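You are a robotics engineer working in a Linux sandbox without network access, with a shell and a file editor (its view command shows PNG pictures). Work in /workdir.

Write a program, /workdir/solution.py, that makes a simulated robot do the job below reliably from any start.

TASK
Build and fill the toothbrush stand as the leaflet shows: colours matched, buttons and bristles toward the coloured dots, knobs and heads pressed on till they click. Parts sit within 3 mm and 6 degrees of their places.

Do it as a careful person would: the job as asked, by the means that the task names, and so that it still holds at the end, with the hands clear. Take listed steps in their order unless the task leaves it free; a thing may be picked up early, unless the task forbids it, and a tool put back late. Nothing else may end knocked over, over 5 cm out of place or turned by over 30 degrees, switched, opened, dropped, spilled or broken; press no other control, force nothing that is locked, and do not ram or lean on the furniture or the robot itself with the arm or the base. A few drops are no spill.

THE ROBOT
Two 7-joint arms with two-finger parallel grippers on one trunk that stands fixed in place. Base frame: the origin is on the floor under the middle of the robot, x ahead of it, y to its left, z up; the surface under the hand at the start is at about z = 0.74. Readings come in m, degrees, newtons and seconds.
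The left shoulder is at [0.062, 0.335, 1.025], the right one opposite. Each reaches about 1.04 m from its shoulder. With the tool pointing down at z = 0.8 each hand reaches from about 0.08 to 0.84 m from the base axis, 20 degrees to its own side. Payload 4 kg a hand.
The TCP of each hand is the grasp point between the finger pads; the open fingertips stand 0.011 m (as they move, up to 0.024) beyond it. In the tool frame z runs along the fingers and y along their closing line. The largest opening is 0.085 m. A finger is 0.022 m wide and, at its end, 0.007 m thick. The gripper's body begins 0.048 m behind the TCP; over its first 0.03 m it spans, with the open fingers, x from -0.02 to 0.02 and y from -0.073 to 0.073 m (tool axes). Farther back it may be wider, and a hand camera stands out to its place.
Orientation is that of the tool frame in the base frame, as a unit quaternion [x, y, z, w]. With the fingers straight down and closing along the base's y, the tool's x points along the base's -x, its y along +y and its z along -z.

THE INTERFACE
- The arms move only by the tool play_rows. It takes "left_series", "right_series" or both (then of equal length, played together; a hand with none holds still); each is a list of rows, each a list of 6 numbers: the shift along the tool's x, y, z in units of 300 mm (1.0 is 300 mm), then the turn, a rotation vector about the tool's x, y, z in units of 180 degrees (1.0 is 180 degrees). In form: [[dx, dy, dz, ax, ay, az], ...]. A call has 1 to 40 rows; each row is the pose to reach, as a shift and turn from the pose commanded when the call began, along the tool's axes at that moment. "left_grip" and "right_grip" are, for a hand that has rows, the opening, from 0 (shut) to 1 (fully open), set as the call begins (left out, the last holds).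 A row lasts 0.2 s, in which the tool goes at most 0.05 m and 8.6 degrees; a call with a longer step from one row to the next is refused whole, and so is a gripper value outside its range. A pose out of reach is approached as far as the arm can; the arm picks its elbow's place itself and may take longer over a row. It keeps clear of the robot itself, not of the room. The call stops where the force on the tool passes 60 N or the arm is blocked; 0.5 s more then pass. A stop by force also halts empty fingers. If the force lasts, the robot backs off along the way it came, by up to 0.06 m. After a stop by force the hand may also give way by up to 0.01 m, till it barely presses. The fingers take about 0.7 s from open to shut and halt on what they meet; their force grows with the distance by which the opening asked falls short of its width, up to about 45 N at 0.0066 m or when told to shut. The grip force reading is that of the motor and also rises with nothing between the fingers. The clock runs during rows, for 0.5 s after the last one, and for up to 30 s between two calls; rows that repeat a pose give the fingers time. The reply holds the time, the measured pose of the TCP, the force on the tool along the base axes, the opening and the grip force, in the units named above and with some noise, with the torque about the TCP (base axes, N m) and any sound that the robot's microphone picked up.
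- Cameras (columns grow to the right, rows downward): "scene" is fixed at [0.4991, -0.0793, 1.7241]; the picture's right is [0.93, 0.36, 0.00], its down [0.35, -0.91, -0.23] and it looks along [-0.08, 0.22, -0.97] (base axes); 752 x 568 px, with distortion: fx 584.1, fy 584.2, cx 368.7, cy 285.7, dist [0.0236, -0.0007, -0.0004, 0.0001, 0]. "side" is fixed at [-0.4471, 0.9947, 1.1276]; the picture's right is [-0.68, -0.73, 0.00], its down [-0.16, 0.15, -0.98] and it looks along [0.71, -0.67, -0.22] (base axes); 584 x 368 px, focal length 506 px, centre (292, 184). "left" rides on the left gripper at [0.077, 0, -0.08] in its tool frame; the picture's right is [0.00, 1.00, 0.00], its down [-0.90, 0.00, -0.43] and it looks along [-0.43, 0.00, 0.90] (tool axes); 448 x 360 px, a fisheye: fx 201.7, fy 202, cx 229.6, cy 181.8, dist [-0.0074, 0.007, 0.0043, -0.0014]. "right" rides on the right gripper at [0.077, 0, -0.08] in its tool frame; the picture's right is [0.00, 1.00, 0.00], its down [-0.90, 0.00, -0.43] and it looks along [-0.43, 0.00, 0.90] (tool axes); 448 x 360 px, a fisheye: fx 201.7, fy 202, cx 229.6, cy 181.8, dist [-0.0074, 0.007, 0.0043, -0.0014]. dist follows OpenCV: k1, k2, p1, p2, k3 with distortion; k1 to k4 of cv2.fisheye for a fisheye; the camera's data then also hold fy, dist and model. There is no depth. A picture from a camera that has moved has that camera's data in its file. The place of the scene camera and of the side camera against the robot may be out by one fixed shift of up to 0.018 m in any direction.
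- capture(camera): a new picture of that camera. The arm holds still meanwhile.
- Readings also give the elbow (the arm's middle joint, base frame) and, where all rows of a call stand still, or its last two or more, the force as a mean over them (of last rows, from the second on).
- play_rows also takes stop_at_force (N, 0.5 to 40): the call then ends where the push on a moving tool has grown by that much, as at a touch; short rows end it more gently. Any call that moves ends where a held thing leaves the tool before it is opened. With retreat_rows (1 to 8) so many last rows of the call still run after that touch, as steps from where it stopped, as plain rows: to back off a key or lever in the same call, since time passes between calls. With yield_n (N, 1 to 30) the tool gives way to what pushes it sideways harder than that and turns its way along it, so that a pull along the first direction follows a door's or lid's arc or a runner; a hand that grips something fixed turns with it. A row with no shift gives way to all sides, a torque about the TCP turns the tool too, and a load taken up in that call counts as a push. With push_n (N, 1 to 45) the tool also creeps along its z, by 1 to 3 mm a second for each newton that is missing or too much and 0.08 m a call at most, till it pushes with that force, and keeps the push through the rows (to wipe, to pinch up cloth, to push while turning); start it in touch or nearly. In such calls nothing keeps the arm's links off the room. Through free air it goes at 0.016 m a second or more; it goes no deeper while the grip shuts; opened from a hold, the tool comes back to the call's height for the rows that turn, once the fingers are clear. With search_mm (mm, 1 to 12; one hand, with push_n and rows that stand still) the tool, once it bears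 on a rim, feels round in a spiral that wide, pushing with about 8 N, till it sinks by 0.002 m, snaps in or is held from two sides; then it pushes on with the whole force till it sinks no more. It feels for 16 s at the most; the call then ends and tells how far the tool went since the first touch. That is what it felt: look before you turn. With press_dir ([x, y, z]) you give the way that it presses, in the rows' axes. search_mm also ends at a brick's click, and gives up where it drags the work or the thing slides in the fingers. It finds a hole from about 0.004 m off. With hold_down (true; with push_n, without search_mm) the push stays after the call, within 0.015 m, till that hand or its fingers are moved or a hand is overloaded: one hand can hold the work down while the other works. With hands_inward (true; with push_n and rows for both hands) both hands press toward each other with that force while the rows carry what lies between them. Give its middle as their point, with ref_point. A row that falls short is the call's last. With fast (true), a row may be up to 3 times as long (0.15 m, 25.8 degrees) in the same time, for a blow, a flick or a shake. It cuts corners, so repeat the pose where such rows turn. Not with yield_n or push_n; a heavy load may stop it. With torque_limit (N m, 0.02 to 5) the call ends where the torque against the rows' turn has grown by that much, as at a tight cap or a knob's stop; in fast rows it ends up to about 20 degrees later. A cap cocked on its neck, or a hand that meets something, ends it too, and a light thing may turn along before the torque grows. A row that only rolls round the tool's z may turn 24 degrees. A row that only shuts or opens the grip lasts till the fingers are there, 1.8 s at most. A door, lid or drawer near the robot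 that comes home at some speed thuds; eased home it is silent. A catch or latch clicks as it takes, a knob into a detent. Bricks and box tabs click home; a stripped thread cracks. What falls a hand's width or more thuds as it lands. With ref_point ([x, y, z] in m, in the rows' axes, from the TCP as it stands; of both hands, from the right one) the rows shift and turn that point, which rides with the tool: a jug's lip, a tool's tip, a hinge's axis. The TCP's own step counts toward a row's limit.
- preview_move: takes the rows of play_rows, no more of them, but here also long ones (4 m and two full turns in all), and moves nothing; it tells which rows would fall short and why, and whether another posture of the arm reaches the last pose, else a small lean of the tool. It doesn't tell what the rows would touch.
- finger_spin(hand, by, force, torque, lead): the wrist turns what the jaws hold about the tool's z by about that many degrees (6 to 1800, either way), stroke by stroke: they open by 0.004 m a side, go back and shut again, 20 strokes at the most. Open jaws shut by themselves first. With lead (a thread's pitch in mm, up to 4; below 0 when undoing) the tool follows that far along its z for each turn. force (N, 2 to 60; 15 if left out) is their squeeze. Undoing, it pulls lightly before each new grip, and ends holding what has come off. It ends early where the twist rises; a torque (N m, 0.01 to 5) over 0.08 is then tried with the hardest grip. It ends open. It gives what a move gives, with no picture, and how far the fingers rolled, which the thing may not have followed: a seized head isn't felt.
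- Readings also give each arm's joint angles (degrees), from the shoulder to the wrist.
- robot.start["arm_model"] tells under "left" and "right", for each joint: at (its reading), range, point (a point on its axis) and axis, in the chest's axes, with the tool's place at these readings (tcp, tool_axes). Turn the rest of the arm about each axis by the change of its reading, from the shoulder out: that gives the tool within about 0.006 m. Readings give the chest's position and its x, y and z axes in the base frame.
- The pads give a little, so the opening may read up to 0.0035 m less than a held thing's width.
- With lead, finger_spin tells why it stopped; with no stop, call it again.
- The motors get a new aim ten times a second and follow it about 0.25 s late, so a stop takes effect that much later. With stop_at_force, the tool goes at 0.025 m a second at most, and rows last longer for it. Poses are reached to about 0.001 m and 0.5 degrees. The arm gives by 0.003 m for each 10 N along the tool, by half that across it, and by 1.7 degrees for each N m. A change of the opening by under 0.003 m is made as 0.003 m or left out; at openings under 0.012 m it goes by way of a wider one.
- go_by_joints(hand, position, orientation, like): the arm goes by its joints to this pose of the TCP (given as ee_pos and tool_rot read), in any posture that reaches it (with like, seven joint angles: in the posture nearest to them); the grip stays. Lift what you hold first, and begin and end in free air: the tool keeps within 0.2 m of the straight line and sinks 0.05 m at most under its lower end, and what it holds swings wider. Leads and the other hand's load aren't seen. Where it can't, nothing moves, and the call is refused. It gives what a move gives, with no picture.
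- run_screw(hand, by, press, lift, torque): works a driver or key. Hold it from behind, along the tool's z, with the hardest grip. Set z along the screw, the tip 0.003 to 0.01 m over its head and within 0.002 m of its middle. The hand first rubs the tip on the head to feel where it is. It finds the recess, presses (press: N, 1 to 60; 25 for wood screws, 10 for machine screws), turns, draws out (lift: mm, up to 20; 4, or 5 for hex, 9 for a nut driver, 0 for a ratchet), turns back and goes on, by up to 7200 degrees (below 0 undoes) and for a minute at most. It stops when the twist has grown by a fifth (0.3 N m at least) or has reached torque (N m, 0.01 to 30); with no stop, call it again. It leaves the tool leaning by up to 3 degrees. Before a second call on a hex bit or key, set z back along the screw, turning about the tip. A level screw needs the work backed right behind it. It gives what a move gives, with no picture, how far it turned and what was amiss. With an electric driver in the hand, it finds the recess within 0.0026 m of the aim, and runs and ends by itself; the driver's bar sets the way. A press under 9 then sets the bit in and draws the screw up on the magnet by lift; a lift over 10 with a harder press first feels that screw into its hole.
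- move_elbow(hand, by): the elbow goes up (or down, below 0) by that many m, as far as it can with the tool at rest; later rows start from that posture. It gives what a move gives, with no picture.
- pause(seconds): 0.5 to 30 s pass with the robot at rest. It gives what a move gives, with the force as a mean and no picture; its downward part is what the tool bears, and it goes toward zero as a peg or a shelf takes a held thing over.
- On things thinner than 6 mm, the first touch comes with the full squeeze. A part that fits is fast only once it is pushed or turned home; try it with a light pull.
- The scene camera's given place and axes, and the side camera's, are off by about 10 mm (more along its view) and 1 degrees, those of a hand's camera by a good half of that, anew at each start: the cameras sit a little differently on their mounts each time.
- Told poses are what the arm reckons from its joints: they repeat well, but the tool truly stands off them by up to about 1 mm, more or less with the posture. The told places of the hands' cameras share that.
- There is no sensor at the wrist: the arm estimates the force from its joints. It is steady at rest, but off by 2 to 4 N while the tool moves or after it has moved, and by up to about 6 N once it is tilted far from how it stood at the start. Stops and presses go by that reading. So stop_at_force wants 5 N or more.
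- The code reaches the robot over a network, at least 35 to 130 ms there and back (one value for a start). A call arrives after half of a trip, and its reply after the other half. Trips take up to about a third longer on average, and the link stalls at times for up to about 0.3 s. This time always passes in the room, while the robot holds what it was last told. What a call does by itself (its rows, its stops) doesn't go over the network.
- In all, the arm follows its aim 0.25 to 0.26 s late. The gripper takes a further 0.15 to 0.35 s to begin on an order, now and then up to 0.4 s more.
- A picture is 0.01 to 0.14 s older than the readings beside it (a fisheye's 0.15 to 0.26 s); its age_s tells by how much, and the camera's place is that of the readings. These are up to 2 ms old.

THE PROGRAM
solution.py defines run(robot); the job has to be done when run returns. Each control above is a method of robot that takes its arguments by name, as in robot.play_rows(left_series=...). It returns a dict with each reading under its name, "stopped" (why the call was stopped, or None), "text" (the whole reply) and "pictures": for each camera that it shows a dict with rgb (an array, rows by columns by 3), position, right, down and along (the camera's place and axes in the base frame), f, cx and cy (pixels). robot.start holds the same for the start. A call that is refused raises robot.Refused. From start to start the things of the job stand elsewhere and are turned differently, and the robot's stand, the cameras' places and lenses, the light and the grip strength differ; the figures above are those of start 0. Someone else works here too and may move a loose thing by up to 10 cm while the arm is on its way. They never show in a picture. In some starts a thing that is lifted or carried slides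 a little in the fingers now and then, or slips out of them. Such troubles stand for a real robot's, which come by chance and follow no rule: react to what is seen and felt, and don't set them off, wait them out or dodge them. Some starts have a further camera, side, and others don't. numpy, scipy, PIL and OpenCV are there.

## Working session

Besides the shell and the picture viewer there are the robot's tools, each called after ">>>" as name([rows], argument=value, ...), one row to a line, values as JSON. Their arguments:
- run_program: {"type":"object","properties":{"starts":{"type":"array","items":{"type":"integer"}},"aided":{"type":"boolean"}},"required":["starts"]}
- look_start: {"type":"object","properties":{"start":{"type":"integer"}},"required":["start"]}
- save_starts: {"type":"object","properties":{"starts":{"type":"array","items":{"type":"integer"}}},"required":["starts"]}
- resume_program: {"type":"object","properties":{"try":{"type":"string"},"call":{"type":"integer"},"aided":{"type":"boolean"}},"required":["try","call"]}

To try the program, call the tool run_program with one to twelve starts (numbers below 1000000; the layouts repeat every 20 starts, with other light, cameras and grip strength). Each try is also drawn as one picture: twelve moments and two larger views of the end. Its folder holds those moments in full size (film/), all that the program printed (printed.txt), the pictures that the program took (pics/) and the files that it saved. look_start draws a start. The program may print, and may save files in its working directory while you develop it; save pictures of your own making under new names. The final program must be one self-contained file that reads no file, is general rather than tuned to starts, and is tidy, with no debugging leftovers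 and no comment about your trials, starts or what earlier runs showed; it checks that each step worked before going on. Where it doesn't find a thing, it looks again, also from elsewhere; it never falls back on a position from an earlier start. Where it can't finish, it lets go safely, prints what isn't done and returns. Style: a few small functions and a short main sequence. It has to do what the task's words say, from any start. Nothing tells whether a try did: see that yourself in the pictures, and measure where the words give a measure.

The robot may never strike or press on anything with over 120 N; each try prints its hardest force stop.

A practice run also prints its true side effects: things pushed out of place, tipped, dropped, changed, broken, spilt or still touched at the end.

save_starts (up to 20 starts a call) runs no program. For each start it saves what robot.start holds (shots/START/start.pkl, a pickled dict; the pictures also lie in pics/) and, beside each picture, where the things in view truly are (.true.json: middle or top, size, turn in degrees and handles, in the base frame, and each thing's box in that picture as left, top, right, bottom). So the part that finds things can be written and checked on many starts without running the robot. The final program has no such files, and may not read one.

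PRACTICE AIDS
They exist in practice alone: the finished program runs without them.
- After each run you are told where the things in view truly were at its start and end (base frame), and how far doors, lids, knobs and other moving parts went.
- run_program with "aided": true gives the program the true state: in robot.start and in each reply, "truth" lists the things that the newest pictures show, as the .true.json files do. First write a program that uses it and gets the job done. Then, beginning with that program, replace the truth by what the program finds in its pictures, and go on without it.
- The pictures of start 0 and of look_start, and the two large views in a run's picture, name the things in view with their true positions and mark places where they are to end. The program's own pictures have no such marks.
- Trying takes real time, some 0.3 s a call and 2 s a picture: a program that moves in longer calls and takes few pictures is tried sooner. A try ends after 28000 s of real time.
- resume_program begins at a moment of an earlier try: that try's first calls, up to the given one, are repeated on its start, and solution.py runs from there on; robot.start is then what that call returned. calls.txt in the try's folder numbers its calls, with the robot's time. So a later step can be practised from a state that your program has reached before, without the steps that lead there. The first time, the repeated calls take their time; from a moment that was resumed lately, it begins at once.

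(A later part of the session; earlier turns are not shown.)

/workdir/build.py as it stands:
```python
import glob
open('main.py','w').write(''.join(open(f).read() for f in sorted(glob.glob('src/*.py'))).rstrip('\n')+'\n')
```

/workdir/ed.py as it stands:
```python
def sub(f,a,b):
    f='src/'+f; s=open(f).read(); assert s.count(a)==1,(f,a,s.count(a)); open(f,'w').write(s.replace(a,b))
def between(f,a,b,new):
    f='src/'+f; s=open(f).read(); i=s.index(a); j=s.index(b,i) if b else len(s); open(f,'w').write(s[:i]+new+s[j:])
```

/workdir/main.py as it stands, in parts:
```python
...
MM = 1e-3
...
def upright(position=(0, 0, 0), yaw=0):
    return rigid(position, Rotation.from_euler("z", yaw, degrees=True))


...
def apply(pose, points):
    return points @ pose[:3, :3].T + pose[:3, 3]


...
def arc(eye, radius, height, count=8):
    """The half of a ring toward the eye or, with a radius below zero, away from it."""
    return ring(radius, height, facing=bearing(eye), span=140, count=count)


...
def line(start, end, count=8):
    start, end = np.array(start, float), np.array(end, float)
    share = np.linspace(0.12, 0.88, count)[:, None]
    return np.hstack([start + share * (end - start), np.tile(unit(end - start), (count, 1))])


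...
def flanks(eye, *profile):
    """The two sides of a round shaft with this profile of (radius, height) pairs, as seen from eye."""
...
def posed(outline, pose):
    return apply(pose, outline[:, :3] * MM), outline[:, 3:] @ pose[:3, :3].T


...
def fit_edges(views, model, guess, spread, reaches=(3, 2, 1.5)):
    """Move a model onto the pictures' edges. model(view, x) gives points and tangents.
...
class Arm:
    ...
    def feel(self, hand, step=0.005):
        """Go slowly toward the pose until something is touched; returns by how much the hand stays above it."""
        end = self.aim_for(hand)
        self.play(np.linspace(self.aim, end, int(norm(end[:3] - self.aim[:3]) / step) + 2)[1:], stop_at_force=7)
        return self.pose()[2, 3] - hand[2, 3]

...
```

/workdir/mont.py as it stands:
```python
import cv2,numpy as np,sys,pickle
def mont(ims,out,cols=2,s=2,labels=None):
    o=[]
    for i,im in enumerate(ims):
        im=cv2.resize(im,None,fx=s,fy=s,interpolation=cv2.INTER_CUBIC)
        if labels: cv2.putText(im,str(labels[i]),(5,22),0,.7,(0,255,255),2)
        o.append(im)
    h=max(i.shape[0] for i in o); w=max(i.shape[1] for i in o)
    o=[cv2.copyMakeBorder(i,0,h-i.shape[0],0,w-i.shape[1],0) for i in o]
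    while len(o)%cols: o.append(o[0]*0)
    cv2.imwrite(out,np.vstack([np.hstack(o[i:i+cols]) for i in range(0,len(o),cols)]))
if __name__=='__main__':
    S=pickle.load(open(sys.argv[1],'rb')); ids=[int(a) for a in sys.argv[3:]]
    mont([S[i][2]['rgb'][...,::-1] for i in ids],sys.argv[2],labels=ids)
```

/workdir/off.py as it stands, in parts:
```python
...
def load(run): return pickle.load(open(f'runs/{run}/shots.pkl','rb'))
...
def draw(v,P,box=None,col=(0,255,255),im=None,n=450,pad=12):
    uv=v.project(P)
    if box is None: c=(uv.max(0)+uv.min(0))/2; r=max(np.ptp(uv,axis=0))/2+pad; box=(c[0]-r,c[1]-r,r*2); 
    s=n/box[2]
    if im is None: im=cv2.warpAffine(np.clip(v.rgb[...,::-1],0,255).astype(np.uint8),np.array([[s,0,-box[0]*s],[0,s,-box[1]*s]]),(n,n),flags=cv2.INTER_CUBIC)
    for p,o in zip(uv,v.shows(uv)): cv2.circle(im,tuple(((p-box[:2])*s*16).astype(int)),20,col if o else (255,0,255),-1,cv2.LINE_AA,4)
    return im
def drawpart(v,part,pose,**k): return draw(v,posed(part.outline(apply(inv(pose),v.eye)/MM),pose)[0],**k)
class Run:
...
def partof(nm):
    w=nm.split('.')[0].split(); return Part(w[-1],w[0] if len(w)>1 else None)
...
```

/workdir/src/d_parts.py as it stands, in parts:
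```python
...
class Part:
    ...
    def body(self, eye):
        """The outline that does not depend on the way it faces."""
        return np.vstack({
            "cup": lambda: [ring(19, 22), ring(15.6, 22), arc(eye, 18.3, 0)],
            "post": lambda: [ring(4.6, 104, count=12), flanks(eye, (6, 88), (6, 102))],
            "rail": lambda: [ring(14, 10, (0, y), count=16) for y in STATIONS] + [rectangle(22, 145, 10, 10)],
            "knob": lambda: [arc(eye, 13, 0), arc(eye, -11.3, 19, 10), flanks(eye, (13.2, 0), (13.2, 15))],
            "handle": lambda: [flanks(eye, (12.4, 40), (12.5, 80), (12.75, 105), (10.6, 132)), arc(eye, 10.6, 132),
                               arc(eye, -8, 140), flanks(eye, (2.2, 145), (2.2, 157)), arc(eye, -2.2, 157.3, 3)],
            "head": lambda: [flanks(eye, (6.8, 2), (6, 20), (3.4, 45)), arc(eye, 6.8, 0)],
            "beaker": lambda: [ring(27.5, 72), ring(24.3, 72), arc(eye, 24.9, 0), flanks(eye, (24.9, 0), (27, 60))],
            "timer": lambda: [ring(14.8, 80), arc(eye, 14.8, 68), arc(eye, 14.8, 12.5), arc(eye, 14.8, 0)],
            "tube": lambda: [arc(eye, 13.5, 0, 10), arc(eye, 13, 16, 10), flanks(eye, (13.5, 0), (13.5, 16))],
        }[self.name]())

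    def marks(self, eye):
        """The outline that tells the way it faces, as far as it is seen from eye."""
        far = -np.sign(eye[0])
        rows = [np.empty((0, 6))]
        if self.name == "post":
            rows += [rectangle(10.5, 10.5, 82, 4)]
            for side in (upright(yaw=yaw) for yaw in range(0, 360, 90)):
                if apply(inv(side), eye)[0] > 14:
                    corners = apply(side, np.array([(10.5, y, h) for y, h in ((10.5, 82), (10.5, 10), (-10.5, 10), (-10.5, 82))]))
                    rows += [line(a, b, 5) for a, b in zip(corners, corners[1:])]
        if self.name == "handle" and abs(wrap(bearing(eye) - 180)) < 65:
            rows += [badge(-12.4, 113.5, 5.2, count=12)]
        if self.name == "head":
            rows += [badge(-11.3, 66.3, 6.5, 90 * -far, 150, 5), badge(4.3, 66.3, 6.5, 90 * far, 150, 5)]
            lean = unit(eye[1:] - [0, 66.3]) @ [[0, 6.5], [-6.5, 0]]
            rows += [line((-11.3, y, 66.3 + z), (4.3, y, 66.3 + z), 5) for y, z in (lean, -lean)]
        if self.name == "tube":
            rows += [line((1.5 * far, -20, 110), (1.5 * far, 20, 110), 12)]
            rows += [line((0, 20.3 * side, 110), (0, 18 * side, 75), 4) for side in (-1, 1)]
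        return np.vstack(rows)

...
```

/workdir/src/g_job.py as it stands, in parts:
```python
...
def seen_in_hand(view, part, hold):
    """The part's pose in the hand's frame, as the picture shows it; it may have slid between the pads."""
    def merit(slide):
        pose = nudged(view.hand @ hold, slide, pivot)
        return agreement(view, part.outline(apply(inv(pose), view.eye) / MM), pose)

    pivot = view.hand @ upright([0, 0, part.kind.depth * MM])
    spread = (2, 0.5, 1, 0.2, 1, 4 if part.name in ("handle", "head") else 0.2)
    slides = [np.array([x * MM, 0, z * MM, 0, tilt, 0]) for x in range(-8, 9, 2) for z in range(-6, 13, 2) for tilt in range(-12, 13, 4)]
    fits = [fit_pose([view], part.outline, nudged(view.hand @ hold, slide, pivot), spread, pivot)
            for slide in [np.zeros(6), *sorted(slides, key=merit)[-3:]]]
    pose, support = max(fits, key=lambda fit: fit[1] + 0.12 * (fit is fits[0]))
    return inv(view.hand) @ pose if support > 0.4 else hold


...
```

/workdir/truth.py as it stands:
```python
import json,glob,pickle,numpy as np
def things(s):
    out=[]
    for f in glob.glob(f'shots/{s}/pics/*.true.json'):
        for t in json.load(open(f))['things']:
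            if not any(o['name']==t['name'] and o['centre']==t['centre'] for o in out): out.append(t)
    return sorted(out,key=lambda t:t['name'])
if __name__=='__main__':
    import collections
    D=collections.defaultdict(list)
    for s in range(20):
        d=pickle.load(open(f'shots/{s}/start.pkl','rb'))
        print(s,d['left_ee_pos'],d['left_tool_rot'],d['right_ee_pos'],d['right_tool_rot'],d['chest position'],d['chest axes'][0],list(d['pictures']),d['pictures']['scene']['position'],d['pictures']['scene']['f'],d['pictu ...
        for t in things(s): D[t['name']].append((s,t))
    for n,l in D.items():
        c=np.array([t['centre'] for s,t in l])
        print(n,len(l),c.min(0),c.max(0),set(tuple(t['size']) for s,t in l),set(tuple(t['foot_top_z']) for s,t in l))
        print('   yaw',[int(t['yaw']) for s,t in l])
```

View /workdir/v/a.png

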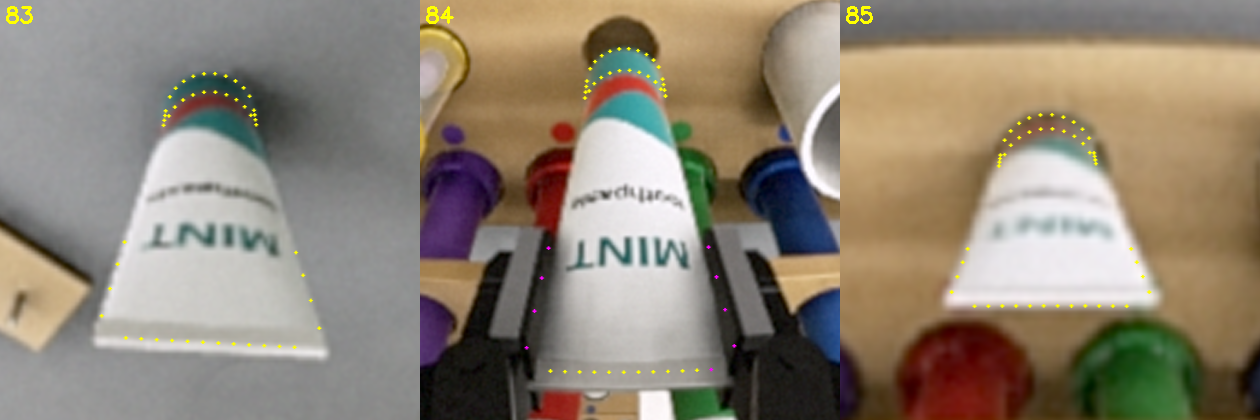

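```bash
cd /workdir && cat > t22.py <<'E'
from off import *
r=Run('019_start3'); ims=[]
print([t for t in r.v(83).truth if 'paste' in t['name']],[t for t in r.v(84).truth if 'paste' in t['name']])
def mod(eye,t,H,W,W2,rc,hc):
    far=-np.sign(eye[0])
    return np.vstack([arc(eye,rc,0,10),flanks(eye,(rc,0),(rc,14)),line((t*far,-20,H),(t*far,20,H),12)]+[line((0,W*s,H-8),(0,W2*s,60),5) for s in(-1,1)])
P0=[e for e in r.ev if 83 in e[1]][-1][3]; P0[2,3]=r.d['bases']['right'][2,3]-.018
P1=[e for e in r.ev if 84 in e[1] and 'tube' in e[0]][0][2]
V=[r.v(i) for i in (83,20,21,23,84)]
def model(v,x):
    P=(P1 if v.id==84 else P0)@upright([x[6]*MM,x[7]*MM,0],x[8]); return posed(mod(apply(inv(P),v.eye)/MM,*x[:6]),P)
x,s=fit_edges(V,model,[2.5,111,20.3,17,13.5,16,0,0,0],[1,1,1,1,.5,1,2,2,2],(3,2,1.5,1)); print(x,s)
for v in (V[0],V[1],V[4]):
    ims.append(draw(v,model(v,x)[0],n=420,pad=12))
mont(ims,'v/a.png',cols=3,s=1,labels=['83','20','84'])
E
python t22.py
```

```text
[{'name': 'mint toothpaste', 'centre': [0.594, -0.308, 0.795], 'size': [0.04, 0.028, 0.11], 'yaw': 125.0, 'tilt': 0, 'foot_top_z': [0.74, 0.85]}] [{'name': 'mint toothpaste', 'centre': [0.387, 0.051, 0.841], 'size': [0.04, 0.028, 0.11], 'yaw': -90.0, 'tilt': 0, 'foot_top_z': [0.786, 0.896]}]
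[  1.57 112.2   20.31  17.31  13.6   16.     0.45  -0.14   0.13] 0.7647109556489671
```

View /workdir/v/a.png

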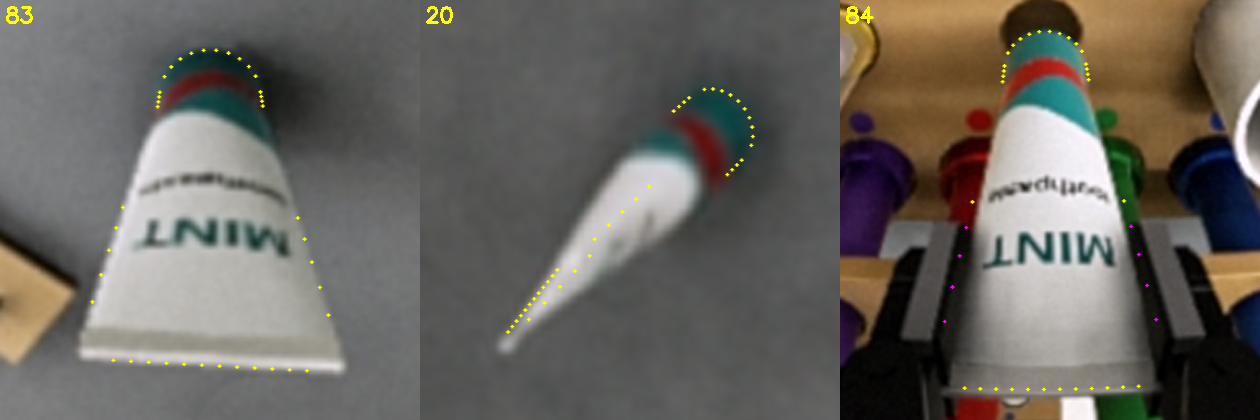

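```bash
cd /workdir && python - <<'E'
from ed import *
sub('d_parts.py','[arc(eye, 13.5, 0, 10), arc(eye, 13, 16, 10), flanks(eye, (13.5, 0), (13.5, 16))]','[arc(eye, 13.6, 0, 14), flanks(eye, (13.6, 0), (13.6, 16))]')
sub('d_parts.py','line((1.5 * far, -20, 110), (1.5 * far, 20, 110), 12)','line((1.6 * far, -20, 111.5), (1.6 * far, 20, 111.5), 12)')
sub('d_parts.py','line((0, 20.3 * side, 110), (0, 18 * side, 75), 4)','line((0, 20.3 * side, 104), (0, 18.5 * side, 78), 4)')
sub('g_job.py','0.12 * (fit is fits[0])','0.2 * (fit is fits[0])')
E
python build.py && python -c "import dev"
```

```text
(no output)
```

>>> run_program(starts=[1,4,5,6,7,8], aided=true)

```text
start 1: the program ran to its end; ended at 831 s after 481 calls; force stops 0; side effects: tb beaker is still touched; picture: runs/020_start1/film.png
truly, at the start (base frame, m): square post middle [0.455, -0.259, 0.796], turned -90.0 degrees; square post middle [0.455, -0.321, 0.796], turned -90.0 degrees; brush rail middle [0.317, -0.118, 0.745], turned -78.0 degrees; blue drip cup middle [0.427, 0.289, 0.751], turned -17.0 degrees; blue toothbrush handle middle [0.55, 0.213, 0.824], turned -78.0 degrees; green drip cup middle [0.332, 0.108, 0.751], turned -94.0 degrees; green toothbrush handle middle [0.55, 0.329, 0.824], turned -115.0 degrees; red drip cup middle [0.709, 0.215, 0.751], turned -106.0 degrees; red toothbrush handle middle [0.55, 0.155, 0.824], turned -60.0 degrees; purple drip cup middle [0.28, 0.263, 0.751], turned 3.0 degrees; purple toothbrush handle middle [0.55, 0.271, 0.824], turned -98.0 degrees; rinsing beaker middle [0.645, 0.026, 0.776], turned 64.0 degrees; mint toothpaste middle [0.433, -0.381, 0.795], turned -49.0 degrees; sand timer middle [0.64, -0.15, 0.78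], turned -82.0 degrees; post knob middle [0.525, -0.45, 0.75], turned -173.0 degrees; post knob middle [0.283, -0.317, 0.75], turned 129.0 degrees
truly, at the end (base frame, m): square post middle [0.504, 0.078, 0.8], turned 180.0 degrees; square post middle [0.503, -0.178, 0.8], turned 180.0 degrees; brush rail middle [0.504, -0.05, 0.835], turned -90.0 degrees; blue drip cup middle [0.504, 0.028, 0.759], turned -17.0 degrees; blue toothbrush handle middle [0.505, 0.028, 0.831], turned -91.0 degrees; green drip cup middle [0.503, -0.024, 0.759], turned -93.0 degrees; green toothbrush handle middle [0.504, -0.024, 0.831], turned -89.0 degrees; red drip cup middle [0.503, -0.076, 0.759], turned -105.0 degrees; red toothbrush handle middle [0.503, -0.075, 0.831], turned -90.0 degrees; purple drip cup middle [0.504, -0.127, 0.759], turned 93.0 degrees; purple toothbrush handle middle [0.505, -0.127, 0.831], turned -90.0 degrees; rinsing beaker middle [0.378, -0.394, 1.059], turned -66.0 degrees; mint toothpaste middle [0.433, -0.381, 0.795], turned -49.0 degrees; sand timer middle [0.64, -0.15, 0.78], turned -82.0 degrees; post knob middle [0.503, -0.178, 0.851], turned -176.0 degrees; post knob middle [0.504, 0.078, 0.851], turned 83.0 degrees
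blue head: it does not sit right
Stopped: row 1 steps farther than a row can; nothing moved
cpu 29 clock 831 placed 17 beaker@476:the right hand did not arrive: out of reach

start 4: the program ran to its end; ended at 571 s after 414 calls; force stops 0; side effects: none; picture: runs/020_start4/film.png
truly, at the start (base frame, m): square post middle [0.405, -0.209, 0.796], turned -90.0 degrees; square post middle [0.405, -0.271, 0.796], turned -90.0 degrees; brush rail middle [0.275, -0.075, 0.745], turned 84.0 degrees; blue drip cup middle [0.58, 0.267, 0.751], turned -39.0 degrees; blue toothbrush handle middle [0.5, 0.263, 0.824], turned -78.0 degrees; green drip cup middle [0.408, 0.319, 0.751], turned 22.0 degrees; green toothbrush handle middle [0.5, 0.379, 0.824], turned -115.0 degrees; red drip cup middle [0.269, 0.382, 0.751], turned 128.0 degrees; red toothbrush handle middle [0.5, 0.205, 0.824], turned -60.0 degrees; purple drip cup middle [0.326, 0.281, 0.751], turned -142.0 degrees; purple toothbrush handle middle [0.5, 0.321, 0.824], turned -98.0 degrees; rinsing beaker middle [0.698, 0.284, 0.776], turned -103.0 degrees; mint toothpaste middle [0.393, -0.356, 0.795], turned -32.0 degrees; sand timer middle [0.261, -0.308, 0.78], turned -116.0 degrees; post knob middle [0.541, -0.139, 0.75], turned 144.0 degrees; post knob middle [0.581, -0.353, 0.75], turned -134.0 degrees
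truly, at the end (base frame, m): square post middle [0.453, 0.128, 0.8], turned -180.0 degrees; square post middle [0.454, -0.128, 0.8], turned -90.0 degrees; brush rail middle [0.453, 0.0, 0.835], turned 90.0 degrees; blue drip cup middle [0.453, 0.079, 0.759], turned -99.0 degrees; blue toothbrush handle middle [0.5, 0.263, 0.824], turned -78.0 degrees; green drip cup middle [0.454, 0.027, 0.759], turned 37.0 degrees; green toothbrush handle middle [0.5, 0.379, 0.824], turned -115.0 degrees; red drip cup middle [0.453, -0.026, 0.759], turned 129.0 degrees; red toothbrush handle middle [0.5, 0.205, 0.824], turned -60.0 degrees; purple drip cup middle [0.454, -0.078, 0.759], turned -142.0 degrees; purple toothbrush handle middle [0.5, 0.321, 0.824], turned -98.0 degrees; rinsing beaker middle [0.698, 0.284, 0.776], turned -103.0 degrees; mint toothpaste middle [0.393, -0.356, 0.795], turned -32.0 degrees; sand timer middle [0.261, -0.308, 0.78], turned -116.0 degrees; post knob middle [0.453, 0.128, 0.851], turned 69.0 degrees; post knob middle [0.454, -0.128, 0.851], turned -134.0 degrees
red handle: it is not where the pictures showed it
red handle: it is not where the pictures showed it
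red handle: it is not where the pictures showed it
red handle: it is not where the pictures showed it
Stopped: red handle is not in its place
cpu 29 clock 571 placed 9 red handle@312:it is not where the pictures showed it; red handle@345:it is not where the pictures showed it; red handle@378:it is not where the pictures showed it; red handle@411:it is not where the pictures showed it; red handle@412:red handle is not in its place

start 5: the program ran to its end; ended at 964 s after 564 calls; force stops 0; side effects: none; picture: runs/020_start5/film.png
truly, at the start (base frame, m): square post middle [0.405, -0.259, 0.796], turned -90.0 degrees; square post middle [0.405, -0.321, 0.796], turned -90.0 degrees; brush rail middle [0.292, -0.009, 0.745], turned -84.0 degrees; blue drip cup middle [0.262, 0.18, 0.751], turned -125.0 degrees; blue toothbrush handle middle [0.5, 0.213, 0.824], turned -78.0 degrees; green drip cup middle [0.593, 0.265, 0.751], turned -147.0 degrees; green toothbrush handle middle [0.5, 0.329, 0.824], turned -115.0 degrees; red drip cup middle [0.33, 0.256, 0.751], turned 80.0 degrees; red toothbrush handle middle [0.5, 0.155, 0.824], turned -60.0 degrees; purple drip cup middle [0.53, 0.423, 0.751], turned -177.0 degrees; purple toothbrush handle middle [0.5, 0.271, 0.824], turned -98.0 degrees; rinsing beaker middle [0.366, 0.372, 0.776], turned -70.0 degrees; mint toothpaste middle [0.601, -0.426, 0.795], turned -60.0 degrees; sand timer middle [0.338, -0.361, 0.78], turned -82.0 degrees; post knob middle [0.56, -0.251, 0.75], turned -64.0 degrees; post knob middle [0.26, -0.278, 0.75], turned -74.0 degrees
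truly, at the end (base frame, m): square post middle [0.454, 0.078, 0.8], turned 180.0 degrees; square post middle [0.454, -0.178, 0.8], turned -90.0 degrees; brush rail middle [0.454, -0.05, 0.835], turned -90.0 degrees; blue drip cup middle [0.454, 0.029, 0.759], turned -126.0 degrees; blue toothbrush handle middle [0.454, 0.029, 0.831], turned -90.0 degrees; green drip cup middle [0.454, -0.024, 0.759], turned -162.0 degrees; green toothbrush handle middle [0.454, -0.024, 0.831], turned -89.0 degrees; red drip cup middle [0.454, -0.075, 0.759], turned 79.0 degrees; red toothbrush handle middle [0.454, -0.075, 0.831], turned -90.0 degrees; purple drip cup middle [0.453, -0.127, 0.759], turned 180.0 degrees; purple toothbrush handle middle [0.453, -0.127, 0.831], turned -93.0 degrees; rinsing beaker middle [0.387, 0.035, 0.784], turned 5.0 degrees; mint toothpaste middle [0.387, -0.049, 0.803], turned -90.0 degrees; sand timer middle [0.387, -0.13, 0.788], turned 158.0 degrees; post knob middle [0.454, 0.078, 0.851], turned -64.0 degrees; post knob middle [0.454, -0.178, 0.851], turned -73.0 degrees
purple head: it does not sit right
cpu 32 clock 964 placed 20

start 6: the program ran to its end; ended at 842 s after 523 calls; force stops 0; side effects: none; picture: runs/020_start6/film.png
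truly, at the start (base frame, m): square post middle [0.405, -0.209, 0.796], turned -90.0 degrees; square post middle [0.405, -0.271, 0.796], turned -90.0 degrees; brush rail middle [0.261, 0.069, 0.745], turned -97.0 degrees; blue drip cup middle [0.273, 0.438, 0.751], turned 162.0 degrees; blue toothbrush handle middle [0.5, 0.263, 0.824], turned -78.0 degrees; green drip cup middle [0.642, 0.367, 0.751], turned -62.0 degrees; green toothbrush handle middle [0.5, 0.379, 0.824], turned -115.0 degrees; red drip cup middle [0.567, 0.102, 0.751], turned -148.0 degrees; red toothbrush handle middle [0.5, 0.205, 0.824], turned -60.0 degrees; purple drip cup middle [0.569, 0.222, 0.751], turned -54.0 degrees; purple toothbrush handle middle [0.5, 0.321, 0.824], turned -98.0 degrees; rinsing beaker middle [0.346, 0.346, 0.776], turned -77.0 degrees; mint toothpaste middle [0.26, -0.44, 0.795], turned -45.0 degrees; sand timer middle [0.284, -0.26, 0.78], turned -96.0 degrees; post knob middle [0.35, -0.293, 0.75], turned 108.0 degrees; post knob middle [0.581, -0.281, 0.75], turned -140.0 degrees
truly, at the end (base frame, m): square post middle [0.454, 0.128, 0.8], turned -90.0 degrees; square post middle [0.454, -0.128, 0.8], turned -90.0 degrees; brush rail middle [0.454, 0.0, 0.835], turned -90.0 degrees; blue drip cup middle [0.454, 0.078, 0.759], turned 177.0 degrees; blue toothbrush handle middle [0.454, 0.077, 0.831], turned -90.0 degrees; green drip cup middle [0.454, 0.027, 0.759], turned -67.0 degrees; green toothbrush handle middle [0.454, 0.028, 0.831], turned -90.0 degrees; red drip cup middle [0.454, -0.025, 0.759], turned -147.0 degrees; red toothbrush handle middle [0.454, -0.025, 0.831], turned -90.0 degrees; purple drip cup middle [0.454, -0.077, 0.759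], turned -179.0 degrees; purple toothbrush handle middle [0.455, -0.076, 0.831], turned -90.0 degrees; rinsing beaker middle [0.387, 0.085, 0.784], turned 28.0 degrees; mint toothpaste middle [0.26, -0.44, 0.795], turned -45.0 degrees; sand timer middle [0.387, -0.08, 0.788], turned 54.0 degrees; post knob middle [0.454, -0.128, 0.851], turned 108.0 degrees; post knob middle [0.454, 0.128, 0.851], turned -141.0 degrees
green cup: the fingers missed it
tube: no hand can take it to its place
tube: no hand can take it to its place
tube: no hand can take it to its place
tube: no hand can take it to its place
Stopped: tube is not in its place
cpu 31 clock 842 placed 19 green cup@116:the fingers missed it; tube@517:no hand can take it to its place; tube@518:no hand can take it to its place; tube@519:no hand can take it to its place; tube@520:no hand can take it to its place; tube@521:tube is not in its place

start 7: the program ran to its end; ended at 1084 s after 638 calls; force stops 0; side effects: none; picture: runs/020_start7/film.png
truly, at the start (base frame, m): square post middle [0.505, -0.109, 0.796], turned -90.0 degrees; square post middle [0.505, -0.171, 0.796], turned -90.0 degrees; brush rail middle [0.352, 0.088, 0.745], turned -85.0 degrees; blue drip cup middle [0.772, 0.398, 0.751], turned 141.0 degrees; blue toothbrush handle middle [0.6, 0.363, 0.824], turned -78.0 degrees; green drip cup middle [0.513, 0.518, 0.751], turned 34.0 degrees; green toothbrush handle middle [0.6, 0.479, 0.824], turned -115.0 degrees; red drip cup middle [0.533, 0.421, 0.751], turned -6.0 degrees; red toothbrush handle middle [0.6, 0.305, 0.824], turned -60.0 degrees; purple drip cup middle [0.458, 0.339, 0.751], turned 91.0 degrees; purple toothbrush handle middle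 [0.6, 0.421, 0.824], turned -98.0 degrees; rinsing beaker middle [0.407, 0.466, 0.776], turned -144.0 degrees; mint toothpaste middle [0.423, -0.238, 0.795], turned 39.0 degrees; sand timer middle [0.427, -0.162, 0.78], turned 62.0 degrees; post knob middle [0.34, -0.134, 0.75], turned 23.0 degrees; post knob middle [0.425, -0.097, 0.75], turned 89.0 degrees
truly, at the end (base frame, m): square post middle [0.554, 0.229, 0.8], turned -90.0 degrees; square post middle [0.554, -0.027, 0.8], turned -180.0 degrees; brush rail middle [0.554, 0.1, 0.835], turned -90.0 degrees; blue drip cup middle [0.554, 0.179, 0.759], turned 68.0 degrees; blue toothbrush handle middle [0.554, 0.179, 0.831], turned -93.0 degrees; green drip cup middle [0.554, 0.127, 0.759], turned 4.0 degrees; green toothbrush handle middle [0.554, 0.127, 0.831], turned -88.0 degrees; red drip cup middle [0.554, 0.075, 0.759], turned 7.0 degrees; red toothbrush handle middle [0.554, 0.075, 0.831], turned -90.0 degrees; purple drip cup middle [0.554, 0.021, 0.759], turned 90.0 degrees; purple toothbrush handle middle [0.554, 0.021, 0.831], turned -90.0 degrees; rinsing beaker middle [0.486, 0.185, 0.784], turned -144.0 degrees; mint toothpaste middle [0.486, 0.1, 0.803], turned -90.0 degrees; sand timer middle [0.486, 0.021, 0.788], turned 137.0 degrees; post knob middle [0.554, -0.027, 0.851], turned 22.0 degrees; post knob middle [0.554, 0.229, 0.851], turned 88.0 degrees
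blue head: it does not sit right
cpu 35 clock 1084 placed 20 red cup@104:slid; red cup@122:9pecks; post@201:2pecks

start 8: the program ran to its end; ended at 850 s after 537 calls; force stops 0; side effects: none; picture: runs/020_start8/film.png
truly, at the start (base frame, m): square post middle [0.405, -0.209, 0.796], turned -90.0 degrees; square post middle [0.405, -0.271, 0.796], turned -90.0 degrees; brush rail middle [0.234, -0.106, 0.745], turned 94.0 degrees; blue drip cup middle [0.387, 0.353, 0.751], turned 21.0 degrees; blue toothbrush handle middle [0.5, 0.263, 0.824], turned -78.0 degrees; green drip cup middle [0.313, 0.269, 0.751], turned 137.0 degrees; green toothbrush handle middle [0.5, 0.379, 0.824], turned -115.0 degrees; red drip cup middle [0.236, 0.302, 0.751], turned -128.0 degrees; red toothbrush handle middle [0.5, 0.205, 0.824], turned -60.0 degrees; purple drip cup middle [0.429, 0.438, 0.751], turned 135.0 degrees; purple toothbrush handle middle [0.5, 0.321, 0.824], turned -98.0 degrees; rinsing beaker middle [0.277, 0.177, 0.776], turned 154.0 degrees; mint toothpaste middle [0.31, -0.176, 0.795], turned -106.0 degrees; sand timer middle [0.493, -0.415, 0.78], turned -7.0 degrees; post knob middle [0.663, -0.267, 0.75], turned 35.0 degrees; post knob middle [0.339, -0.349, 0.75], turned 94.0 degrees
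truly, at the end (base frame, m): square post middle [0.454, 0.128, 0.8], turned -90.0 degrees; square post middle [0.453, -0.128, 0.8], turned 180.0 degrees; brush rail middle [0.454, 0.0, 0.835], turned 90.0 degrees; blue drip cup middle [0.454, 0.079, 0.759], turned 22.0 degrees; blue toothbrush handle middle [0.454, 0.08, 0.831], turned -89.0 degrees; green drip cup middle [0.454, 0.026, 0.759], turned -163.0 degrees; green toothbrush handle middle [0.455, 0.026, 0.831], turned -91.0 degrees; red drip cup middle [0.453, -0.025, 0.759], turned -112.0 degrees; red toothbrush handle middle [0.454, -0.025, 0.831], turned -90.0 degrees; purple drip cup middle [0.454, -0.077, 0.759], turned 104.0 degrees; purple toothbrush handle middle [0.454, -0.076, 0.831], turned -89.0 degrees; rinsing beaker middle [0.387, 0.085, 0.784], turned 154.0 degrees; mint toothpaste middle [0.386, 0.001, 0.803], turned -90.0 degrees; sand timer middle [0.387, -0.079, 0.788], turned -23.0 degrees; post knob middle [0.454, 0.128, 0.851], turned 34.0 degrees; post knob middle [0.453, -0.128, 0.851], turned 103.0 degrees
purple head: it does not sit right
cpu 31 clock 850 placed 20 post@181:4pecks
```

```bash
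cd /workdir; F="sed s/stop_at_force/saf/"; echo S1; ./lg 020_start1 466 481 all | grep -v "fit locate" | cut -c1-200; echo S4; ./lg 020_start4 276 292 all | grep -v "handle.body" | cut -c1-160; echo S6; ./lg 020_start6 104 126 all | cut -c1-160| grep -v "fit locate"
```

```text
S1
 466 785 r play [ 599.7 -23.2 1005.5] F [-1.7 0.2 0. ] w72.7 g0 q347 [ 4. 32. -53.] 
 467 788 r play [643.7 24.2 952.1] F [-1.1 -0.9 1.7] w72.7 g0 q347 [ 20. 50. -139.] 
 469 790 view 78 right
 469 790 plan beaker 3.2 right grip [-300. -12.] turn -60
 470 791 r play [643.2 24.8 952.2] F [-1.3 -0.8 1.5] w72.7 g0 q347 [ 20. 50. -139.] 
 471 794 r play {'stop_at_force': 7} [643.5 24.5 881.9] F [-1.9 0.3 0.9] w72.7 g0 q347 [ 18. 58. -136.] 
 472 798 r play {'stop_at_force': 7} [643.6 25.1 817.2] F [ 0.2 -0.5 -0.4] w72.7 g0 q347 [ 17. 62. -134.] 
 472 798 gap -0.4
 473 800 r play {'right_grip': 0.0} [643.6 24.8 818. ] F [ 0.1 -0.6 -0.6] w54.5 g50 q347 [ 17. 62. -134.] 
 474 806 r play [ 592.4 28.2 1058.4] F [-1.4 -0.2 -1.5] w54.5 g50 q347 [-36. 2. -80.] ['right hand out of reach, approached as far as the arm can: row 16 (row 16: joint 4, 6 at its end (1 is at the ']
 475 807 r play [ 591.5 30.8 1056.8] F [ 0.3 0. -1.1] w54.5 g50 q347 [-38. 2. -77.] ['right hand out of reach, approached as far as the arm can: row 1 (row 1: joint 4, 6 at its end (1 is at the sh']
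 476 808 r play [ 591.6 30.5 1056.3] F [-0.2 -0.4 -1.3] w54.5 g50 q347 [-37. 1. -75.] ['right hand out of reach, approached as far as the arm can: row 1 (row 1: joint 4, 6 at its end (1 is at the sh']
 476 808 TROUBLE in put the right hand did not arrive: out of reach
 477 809 r play [ 590.2 30.8 1064. ] F [-0.7 -0.6 -1.1] w54.5 g51 q347 [-38. 3. -76.] ['right hand out of reach, approached as far as the arm can: row 1 (row 1: joint 4, 6 at its end (1 is at the sh']
 478 814 r play [ 528.3 -26.6 1061.4] F [-1.4 -1.3 0.2] w54.5 g51 q347 [ 54. 76. -175.] 
 478 814 REFUSED play_rows row 1 steps farther than a row can; nothing moved
 479 815 r play [ 528.5 -27. 1061.1] F [-1.5 -1.4 0.2] w54.5 g50 q347 [ 54. 76. -175.] 
 480 831 r go_b [ 380. -399.6 1099.7] F [ 0.6 -0.8 -0.7] w54.5 g51 q347 [ 10. 95. 123.] 
S4
 276 424 r play [456. 126.8 947.5] F [-0.9 -0.2 -1.2] w44.0 g0 q347 [ -1. 58. -86.] 
 278 425 view 50 right
 278 425 fit follow_base marks.<lambda> [50] sup 0.83 d [-0. 0.3 -0.1] [-0. 0. 0.1] -> [416.1 0.6 757.8] -0.0
 278 425 fit inspect knob.outline [50] sup 0.70 d [ 0.8 -0.3 0. ] [ 0. -0. -0.] -> [452.4 127.3 839.9] -75.1
 278 425 ===== red handle [499.8 204.9 744.2][25.1 -0. -0. ]
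 278 425 plan red handle 3.4 left grip [65. 0.] turn 0
 279 426 r play [ 455.5 126.6 1060.7] F [-1.9 -1. -2.5] w44.0 g0 q347 [ -0. 40. -90.] 
 280 438 r go_b [ 380.4 -400.6 1099.9] F [-1.9 0.3 -1. ] w44.0 g0 q347 [ -0. 95. 123.] 
 281 439 l play {'left_grip': 0.447} [ 380.3 400.1 1099.8] F [-0.6 -0.8 -0.1] w38.5 g0 q347 [ 0. 95. 123.] 
 282 441 l play [500.1 204.4 947.6] F [-1.3 -1.1 -0.1] w38.5 g0 q347 [-10. 93. 94.] 
 284 442 view 51 left
 284 442 fit locate red handle.outline [51] sup 0.82 d [1. 1.9 0. ] [-0. 0. -8.] -> [499.5 204.2 743.8] -4.0
 284 442 fit locate red handle.outline [51] sup 0.84 d [ 0.1 0.1 -0. ] [0. 0. 1.3] -> [499.5 204.2 743.8] 29.3
 284 442 fit locate red handle.outline [51] sup 0.80 d [ 0.1 0. -0. ] [ 0. -0. -0.2] -> [499.5 204. 744.2] 28.9
 284 442 plan red handle 4.3 left grip [ 36. -12.] turn 0
 284 442 plan red handle 4.3 left grip [ 36. -12.] turn 0
 285 443 l play {'left_grip': 0.447} [500. 204.7 947.9] F [-1.3 -1.3 -0.1] w38.5 g0 q347 [-10. 93. 94.] 
 286 445 l play [497.3 201.8 947.4] F [ 0.8 -1.8 0.5] w38.5 g0 q347 [-13. 100. 108.] 
 288 446 view 52 left
 288 446 fit locate red handle.outline [52] sup 0.82 d [ 0.1 -0. 0. ] [-0. 0. -0.8] -> [499.3 204. 743.8] 31.2
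 288 446 fit locate red handle.outline [52] sup 0.41 d [-0. 0.1 0. ] [0. 0. 4.1] -> [504.6 208.2 743.8] 104.1
 288 446 fit locate red handle.outline [52] sup 0.60 d [ 1. -0.1 -0. ] [ 0. -0. -19.] -> [492.6 198. 743.8] -43.0
 288 446 fit locate red handle.outline [52] sup 0.83 d [ 0. -0. 0.] [-0. 0. -0.8] -> [499.3 204. 743.8] 31.2
 288 446 plan red handle 3.2 left grip [71. 0.] turn 0
 288 446 plan red handle 3.2 left grip [71. 0.] turn 0
 289 447 l play {'left_grip': 0.447} [497.4 202. 947.3] F [ 0.9 -1.9 0.6] w38.5 g0 q347 [-13. 100. 108.] 
 290 449 l play [499.8 204.3 947.3] F [1.1 0.3 0.7] w38.5 g0 q347 [-9. 92. 89.] 
 292 450 view 53 left
 292 450 fit locate red handle.outline [53] sup 0.78 d [ 0.1 -0.1 0. ] [-0. -0. -4.4] -> [499.4 203.7 743.8] 7.6
 292 450 fit locate red handle.outline [53] sup 0.36 d [ 0.4 0.2 -0. ] [ 0. -0. 1.3] -> [503.6 208.2 743.8] 133.3
 292 450 fit locate red handle.outline [53] sup 0.46 d [-0. 0.4 0. ] [-0. -0. -4.7] -> [501.8 197.4 743.8] 3.3
 292 450 fit locate red handle.outline [53] sup 0.35 d [ 1.4 -1.1 -0. ] [0. 0. 5.] -> [496.3 194.1 743.8] 17.0
 292 450 fit locate red handle.outline [53] sup 0.76 d [ 0.1 -0.1 0. ] [-0. -0. -4.2] -> [499.4 203.7 743.8] 7.0
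 292 450 plan red handle 3.3 left grip [48. -0.] turn 0
 292 450 plan red handle 3.3 left grip [48. -0.] turn 0
S6
 104 148 l play {'stop_at_force': 7} [454.3 -25.4 786.2] F [0. 0.9 1.7] w37.1 g40 q347 [ 6. 88. -38.] ['stopped in row 9 (left hand): TOUCH']
 104 148 gap 3.5
 105 149 l play {'left_grip': 0.659} [454.2 -25.4 786.2] F [-0.3 0.8 1.3] w56.5 g0 q347 [ 6. 88. -38.] 
 106 151 l play [454.4 -25.4 900.5] F [-0.9 -1.1 0.6] w56.5 g0 q347 [ 6. 82. -39.] 
 108 152 view 26 left
 108 152 fit follow_base marks.<lambda> [26] sup 0.94 d [-0.2 0.7 -0.1] [-0. 0. -0.1] -> [418.2 1.3 759.1] 0.1
 108 152 fit inspect red cup.outline [26] sup 0.95 d [-0. 0.6 -0. ] [-0. -0. -0.] -> [454.4 -24.6 749.2] 0.2
 108 152 ===== green cup [640.8 367.3 741.3][-0. 0. -0.]
 108 152 plan green cup 2.5 left grip [255. -0.] turn 0
 109 153 l play {'left_grip': 0.659} [454.3 -25.4 900.1] F [-0.9 -1. 0.7] w56.5 g0 q347 [ 6. 82. -39.] 
 110 157 l play [638.8 368.3 897.8] F [-0.1 -0.3 0.4] w56.5 g0 q347 [ 25. 70. -58.] 
 112 158 view 27 left
 112 158 plan green cup 2.5 left grip [255. 0.] turn 0
 113 159 l play [641. 369. 898.2] F [-1. -0.1 0.8] w56.5 g0 q347 [ 25. 69. -58.] 
 114 162 l play {'stop_at_force': 7} [641.4 369. 835.1] F [-0.9 -0.9 1.1] w56.5 g0 q347 [ 24. 74. -57.] 
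 115 165 l play {'stop_at_force': 7} [641.4 368.8 777.1] F [-0.1 0. 1.2] w56.5 g0 q347 [ 22. 76. -56.] 
 115 165 gap -0.5
 116 166 l play {'left_grip': 0.0} [641.4 368.8 776.9] F [-0.1 0. 1.2] w0.0 g32 q347 [ 22. 76. -56.] 
 116 166 TROUBLE in take the fingers missed it
 117 168 l play {'left_grip': 0.659} [641.4 368.8 776.9] F [ 0. -0.1 1.2] w56.5 g0 q347 [ 22. 76. -56.] 
 117 168 plan green cup 2.5 left grip [255. 0.] turn 0
 118 169 l play {'left_grip': 0.659} [641.4 368.8 776.9] F [0. 0. 1.2] w56.5 g0 q347 [ 22. 76. -56.] 
 119 170 l play [640.9 369.4 899.4] F [-0.1 -1.2 0.4] w56.5 g0 q347 [ 26. 69. -58.] 
 121 172 view 28 left
 121 172 plan green cup 2.5 left grip [255. -0.] turn 0
 121 172 plan green cup 2.5 left grip [255. -0.] turn 0
 122 172 l play {'left_grip': 0.659} [640.8 369.4 899.1] F [-0.1 -1.4 0.3] w56.5 g0 q347 [ 26. 69. -58.] 
 123 174 l play [666. 463.5 899. ] F [ 0.4 -0.8 0.1] w56.5 g0 q347 [ 25. 58. -51.] 
 125 175 view 29 left
 125 175 plan green cup 2.5 left grip [255. 0.] turn 0
 126 176 l play [666.1 464.2 898.9] F [0.1 0. 0.9] w56.5 g0 q347 [ 25. 58. -51.] 
```

```bash
cd /workdir && echo S7; ./lg 020_start7 90 126 all | grep -v "fit locate\|gap" | sed 's/q347.*\]//' | cut -c1-150 | head -24; for s in 1 5 7 8; do grep "fit inspect.*head" runs/020_start$s/log.txt | sed 's/  */ /g' | cut -d' ' -f6- ; done; python - <<'E'
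import pickle
for run,ids,nm in (('020_start7',range(22,28),'red drip'),('020_start6',range(22,32),'green drip')):
    d=pickle.load(open(f'runs/{run}/dev.pkl','rb'))
    for i in ids: print(run,i,(d['views'][i][3][:3,3]*1e3).round(),[(t['centre'],t['tilt']) for t in d['views'][i][5] if nm in t['name']])
E
```

```text
S7
 90 116 r go_b [ 379.9 -400.1 1099.8] F [ 0. 1.6 -2.7] w85.3 g0  
 91 118 l play {'left_grip': 0.659} [ 379.8 400.6 1100. ] F [0.9 0.9 0.7] w56.4 g0  
 92 123 l play [ 454. 410.5 1024.2] F [ 1.2 -0.7 0.5] w56.4 g0  
 93 128 l play [528.4 421.5 948.3] F [2.3 1.9 0.6] w56.4 g0  
 95 129 view 24 left
 95 129 plan red cup 3.0 left grip [345. -12.] turn 15
 96 130 l play [527.1 422.6 948.3] F [ 2.4 1. -0.2] w56.4 g0  
 97 134 l play {'stop_at_force': 7} [527.5 422.8 860.5] F [ 0.4 -0.5 0.4] w56.4 g0  
 98 139 l play {'stop_at_force': 7} [527.2 422.6 777.7] F [2. 0.2 1.3] w56.4 g0  
 99 140 l play {'left_grip': 0.0} [527.3 422.6 777.8] F [1.9 0.1 1.3] w37.7 g37  
 100 145 l play [533.8 317.3 955. ] F [-0.6 -0.9 -0.1] w37.7 g38  
 101 150 l play [541.9 185.4 913. ] F [ 1.1 -0.1 1.1] w37.7 g38  
 102 154 l play [549.3 74.2 823.1] F [-0.7 0.6 -0.3] w37.7 g37  
 104 155 view 25 left
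 104 155 fit seen_in_hand red cup.outline [25] sup 0.70 d [ 1.7 -0.6 -2.4] [ 0. -1.8 -0. ] -> [551.4 73.9 789.4] 15.3
 104 155 inhand [ 1.7 -0.6 -2.4] [ 0. -1.8 -0. ]
 104 155 fit follow_base marks.<lambda> [25] sup 0.88 d [ 0.7 -0.6 -0.2] [ 0. 0. -0.1] -> [517.4 99.9 759.1] -0.1
 105 156 l play [552. 74.5 800.1] F [ 1.4 -0.5 -0.3] w37.7 g38  
 106 158 l play {'stop_at_force': 7} [551.8 74.6 797.2] F [ 0.5 -1.1 0.7] w37.7 g37 
 107 159 l play [552.3 74.7 800.8] F [-0.4 -1.5 -1.1] w37.7 g38  
 108 160 l play {'stop_at_force': 7} [552.5 74.4 797.5] F [ 0.2 -0.5 -0.5] w37.7 g38 
 109 161 l play [551.3 74.3 801.7] F [ 0.4 1.5 -0.3] w37.7 g38  
 110 163 l play {'stop_at_force': 7} [550.6 74.2 795.5] F [ 1.3 1.7 -0.3] w37.7 g38 
 111 164 l play [552.5 73.1 799.8] F [ 0.6 0. -0.4] w37.7 g38  
red head.outline [65] sup 0.87 d [ 0.5 -0. 0. ] [ 0. -0. -0.8] -> [503.2 -74.7 892.4] -1.0
green head.outline [68] sup 0.96 d [-0.7 -0.1 0. ] [0. 0. 2.2] -> [502.6 -23.9 892.5] 2.3
blue head.outline [71] sup 0.80 d [-0.5 -0.7 0. ] [0. 0. 7.] -> [503. 29.2 892.4] 7.0
blue head.outline [74] sup 0.89 d [ 0.6 -0.3 -0. ] [-0. -0. -0.8] -> [503.5 28.5 892.3] -0.7
purple head.outline [77] sup 0.93 d [ 0.6 -0.1 0. ] [-0. 0. -0.8] -> [ 503.4 -126.7 892.2] -0.9
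red head.outline [65] sup 0.84 d [-0.7 0.4 0. ] [ 0. -0. 2.7] -> [455.3 -75.3 893.4] 2.7
green head.outline [68] sup 0.77 d [0.7 0.3 0. ] [-0. -0. -2.7] -> [455.8 -24.9 893.4] -2.8
blue head.outline [71] sup 0.80 d [-0.3 0.6 0. ] [ 0. -0. -1.3] -> [455.4 29.1 893.4] -1.5
purple head.outline [74] sup 0.77 d [-0.9 -0.2 0. ] [0. 0. 7.7] -> [ 454.6 -127.4 893.3] 7.7
purple head.outline [77] sup 0.84 d [-2.3 0. 0. ] [ 0. -0. -0.3] -> [ 454.5 -127.5 893.3] -0.1
red head.outline [67] sup 0.90 d [ 0.3 -0.6 0. ] [ 0. 0. -1.5] -> [553.7 75.4 892.5] -1.5
green head.outline [70] sup 0.72 d [-1.8 0.6 0. ] [ 0. -0. 1.1] -> [550.7 127.3 892.6] 1.2
blue head.outline [73] sup 0.66 d [-0.1 -1.2 0. ] [ 0. -0. 8.] -> [554.4 177.9 892.5] 8.2
blue head.outline [83] sup 0.63 d [-0.2 -1.8 0. ] [ 0. -0. -1.5] -> [555.7 179.4 892.5] -1.6
purple head.outline [86] sup 0.74 d [-0.3 -0.3 0. ] [-0. 0. -4.8] -> [553.5 22.8 892.6] -4.7
red head.outline [65] sup 0.92 d [-0.8 0.2 0. ] [-0. -0. -1.1] -> [453.8 -24.5 892.7] -1.7
green head.outline [68] sup 0.53 d [1.6 0.8 0. ] [-0. -0. 2.] -> [455.7 26.3 892.8] 1.5
blue head.outline [71] sup 0.83 d [0.1 0.1 0. ] [0. 0. 4.7] -> [454.9 78.1 892.9] 4.2
purple head.outline [74] sup 0.85 d [-0.6 0.2 0. ] [0. 0. 6.3] -> [453.3 -77. 892.9] 5.9
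020_start7 22 [ 466. -279. 1080.] [([0.533, 0.421, 0.751], 0)]
020_start7 23 [ 627. -250. 1080.] [([0.533, 0.421, 0.751], 0)]
020_start7 24 [528. 422. 948.] [([0.533, 0.421, 0.751], 0)]
020_start7 25 [549.  75. 824.] [([0.554, 0.074, 0.797], 0)]
020_start7 26 [550.  73. 900.] [([0.554, 0.074, 0.759], 0)]
020_start7 27 [513. 516. 949.] [([0.554, 0.074, 0.759], 0)]
020_start6 22 [ 368. -380. 1081.] [([0.642, 0.367, 0.751], 0)]
020_start6 23 [ 528. -350. 1081.] [([0.642, 0.367, 0.751], 0)]
020_start6 24 [566. 104. 909.] [([0.642, 0.367, 0.751], 0)]
020_start6 25 [453. -26. 825.] [([0.642, 0.367, 0.751], 0)]
020_start6 26 [454. -25. 900.] [([0.642, 0.367, 0.751], 0)]
020_start6 27 [639. 368. 898.] [([0.642, 0.367, 0.751], 0)]
020_start6 28 [641. 369. 899.] [([0.666, 0.463, 0.751], 0)]
020_start6 29 [666. 463. 899.] [([0.666, 0.463, 0.751], 0)]
020_start6 30 [455.  27. 822.] [([0.454, 0.025, 0.796], 0)]
020_start6 31 [454.  28. 900.] [([0.453, 0.026, 0.759], 0)]
```

```bash
cd /workdir && cat > t22.py <<'E'
from off import *
ims=[];lab=[]
for s,i,nm in ((7,25,'inhand'),(1,71,'inspect'),(5,74,'inspect'),(7,73,'inspect'),(8,74,'inspect'),(8,71,'inspect'),(7,86,'inspect'),(4,53,'locate')):
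    r=Run(f'020_start{s}'); v=r.v(i); e=[e for e in r.ev if i in e[1] and e[5]==nm][-1]
    v.rgb=255*(np.clip(v.rgb,0,255)/255)**.8
    ims.append(drawpart(v,partof(e[0]),e[3],n=330,pad=8)); lab.append(f'{s}:{i}')
mont(ims,'v/a.png',cols=4,s=1,labels=lab)
print(pickle.load(open('shots/0/start.pkl','rb'))['arm_model']['right']['range'])
E
python t22.py
```

```text
[[-175.0, 175.0], [-126.0, 126.0], [-175.0, 175.0], [2.0, 145.0], [-175.0, 175.0], [-117.0, 117.0], [-175.0, 175.0]]
```

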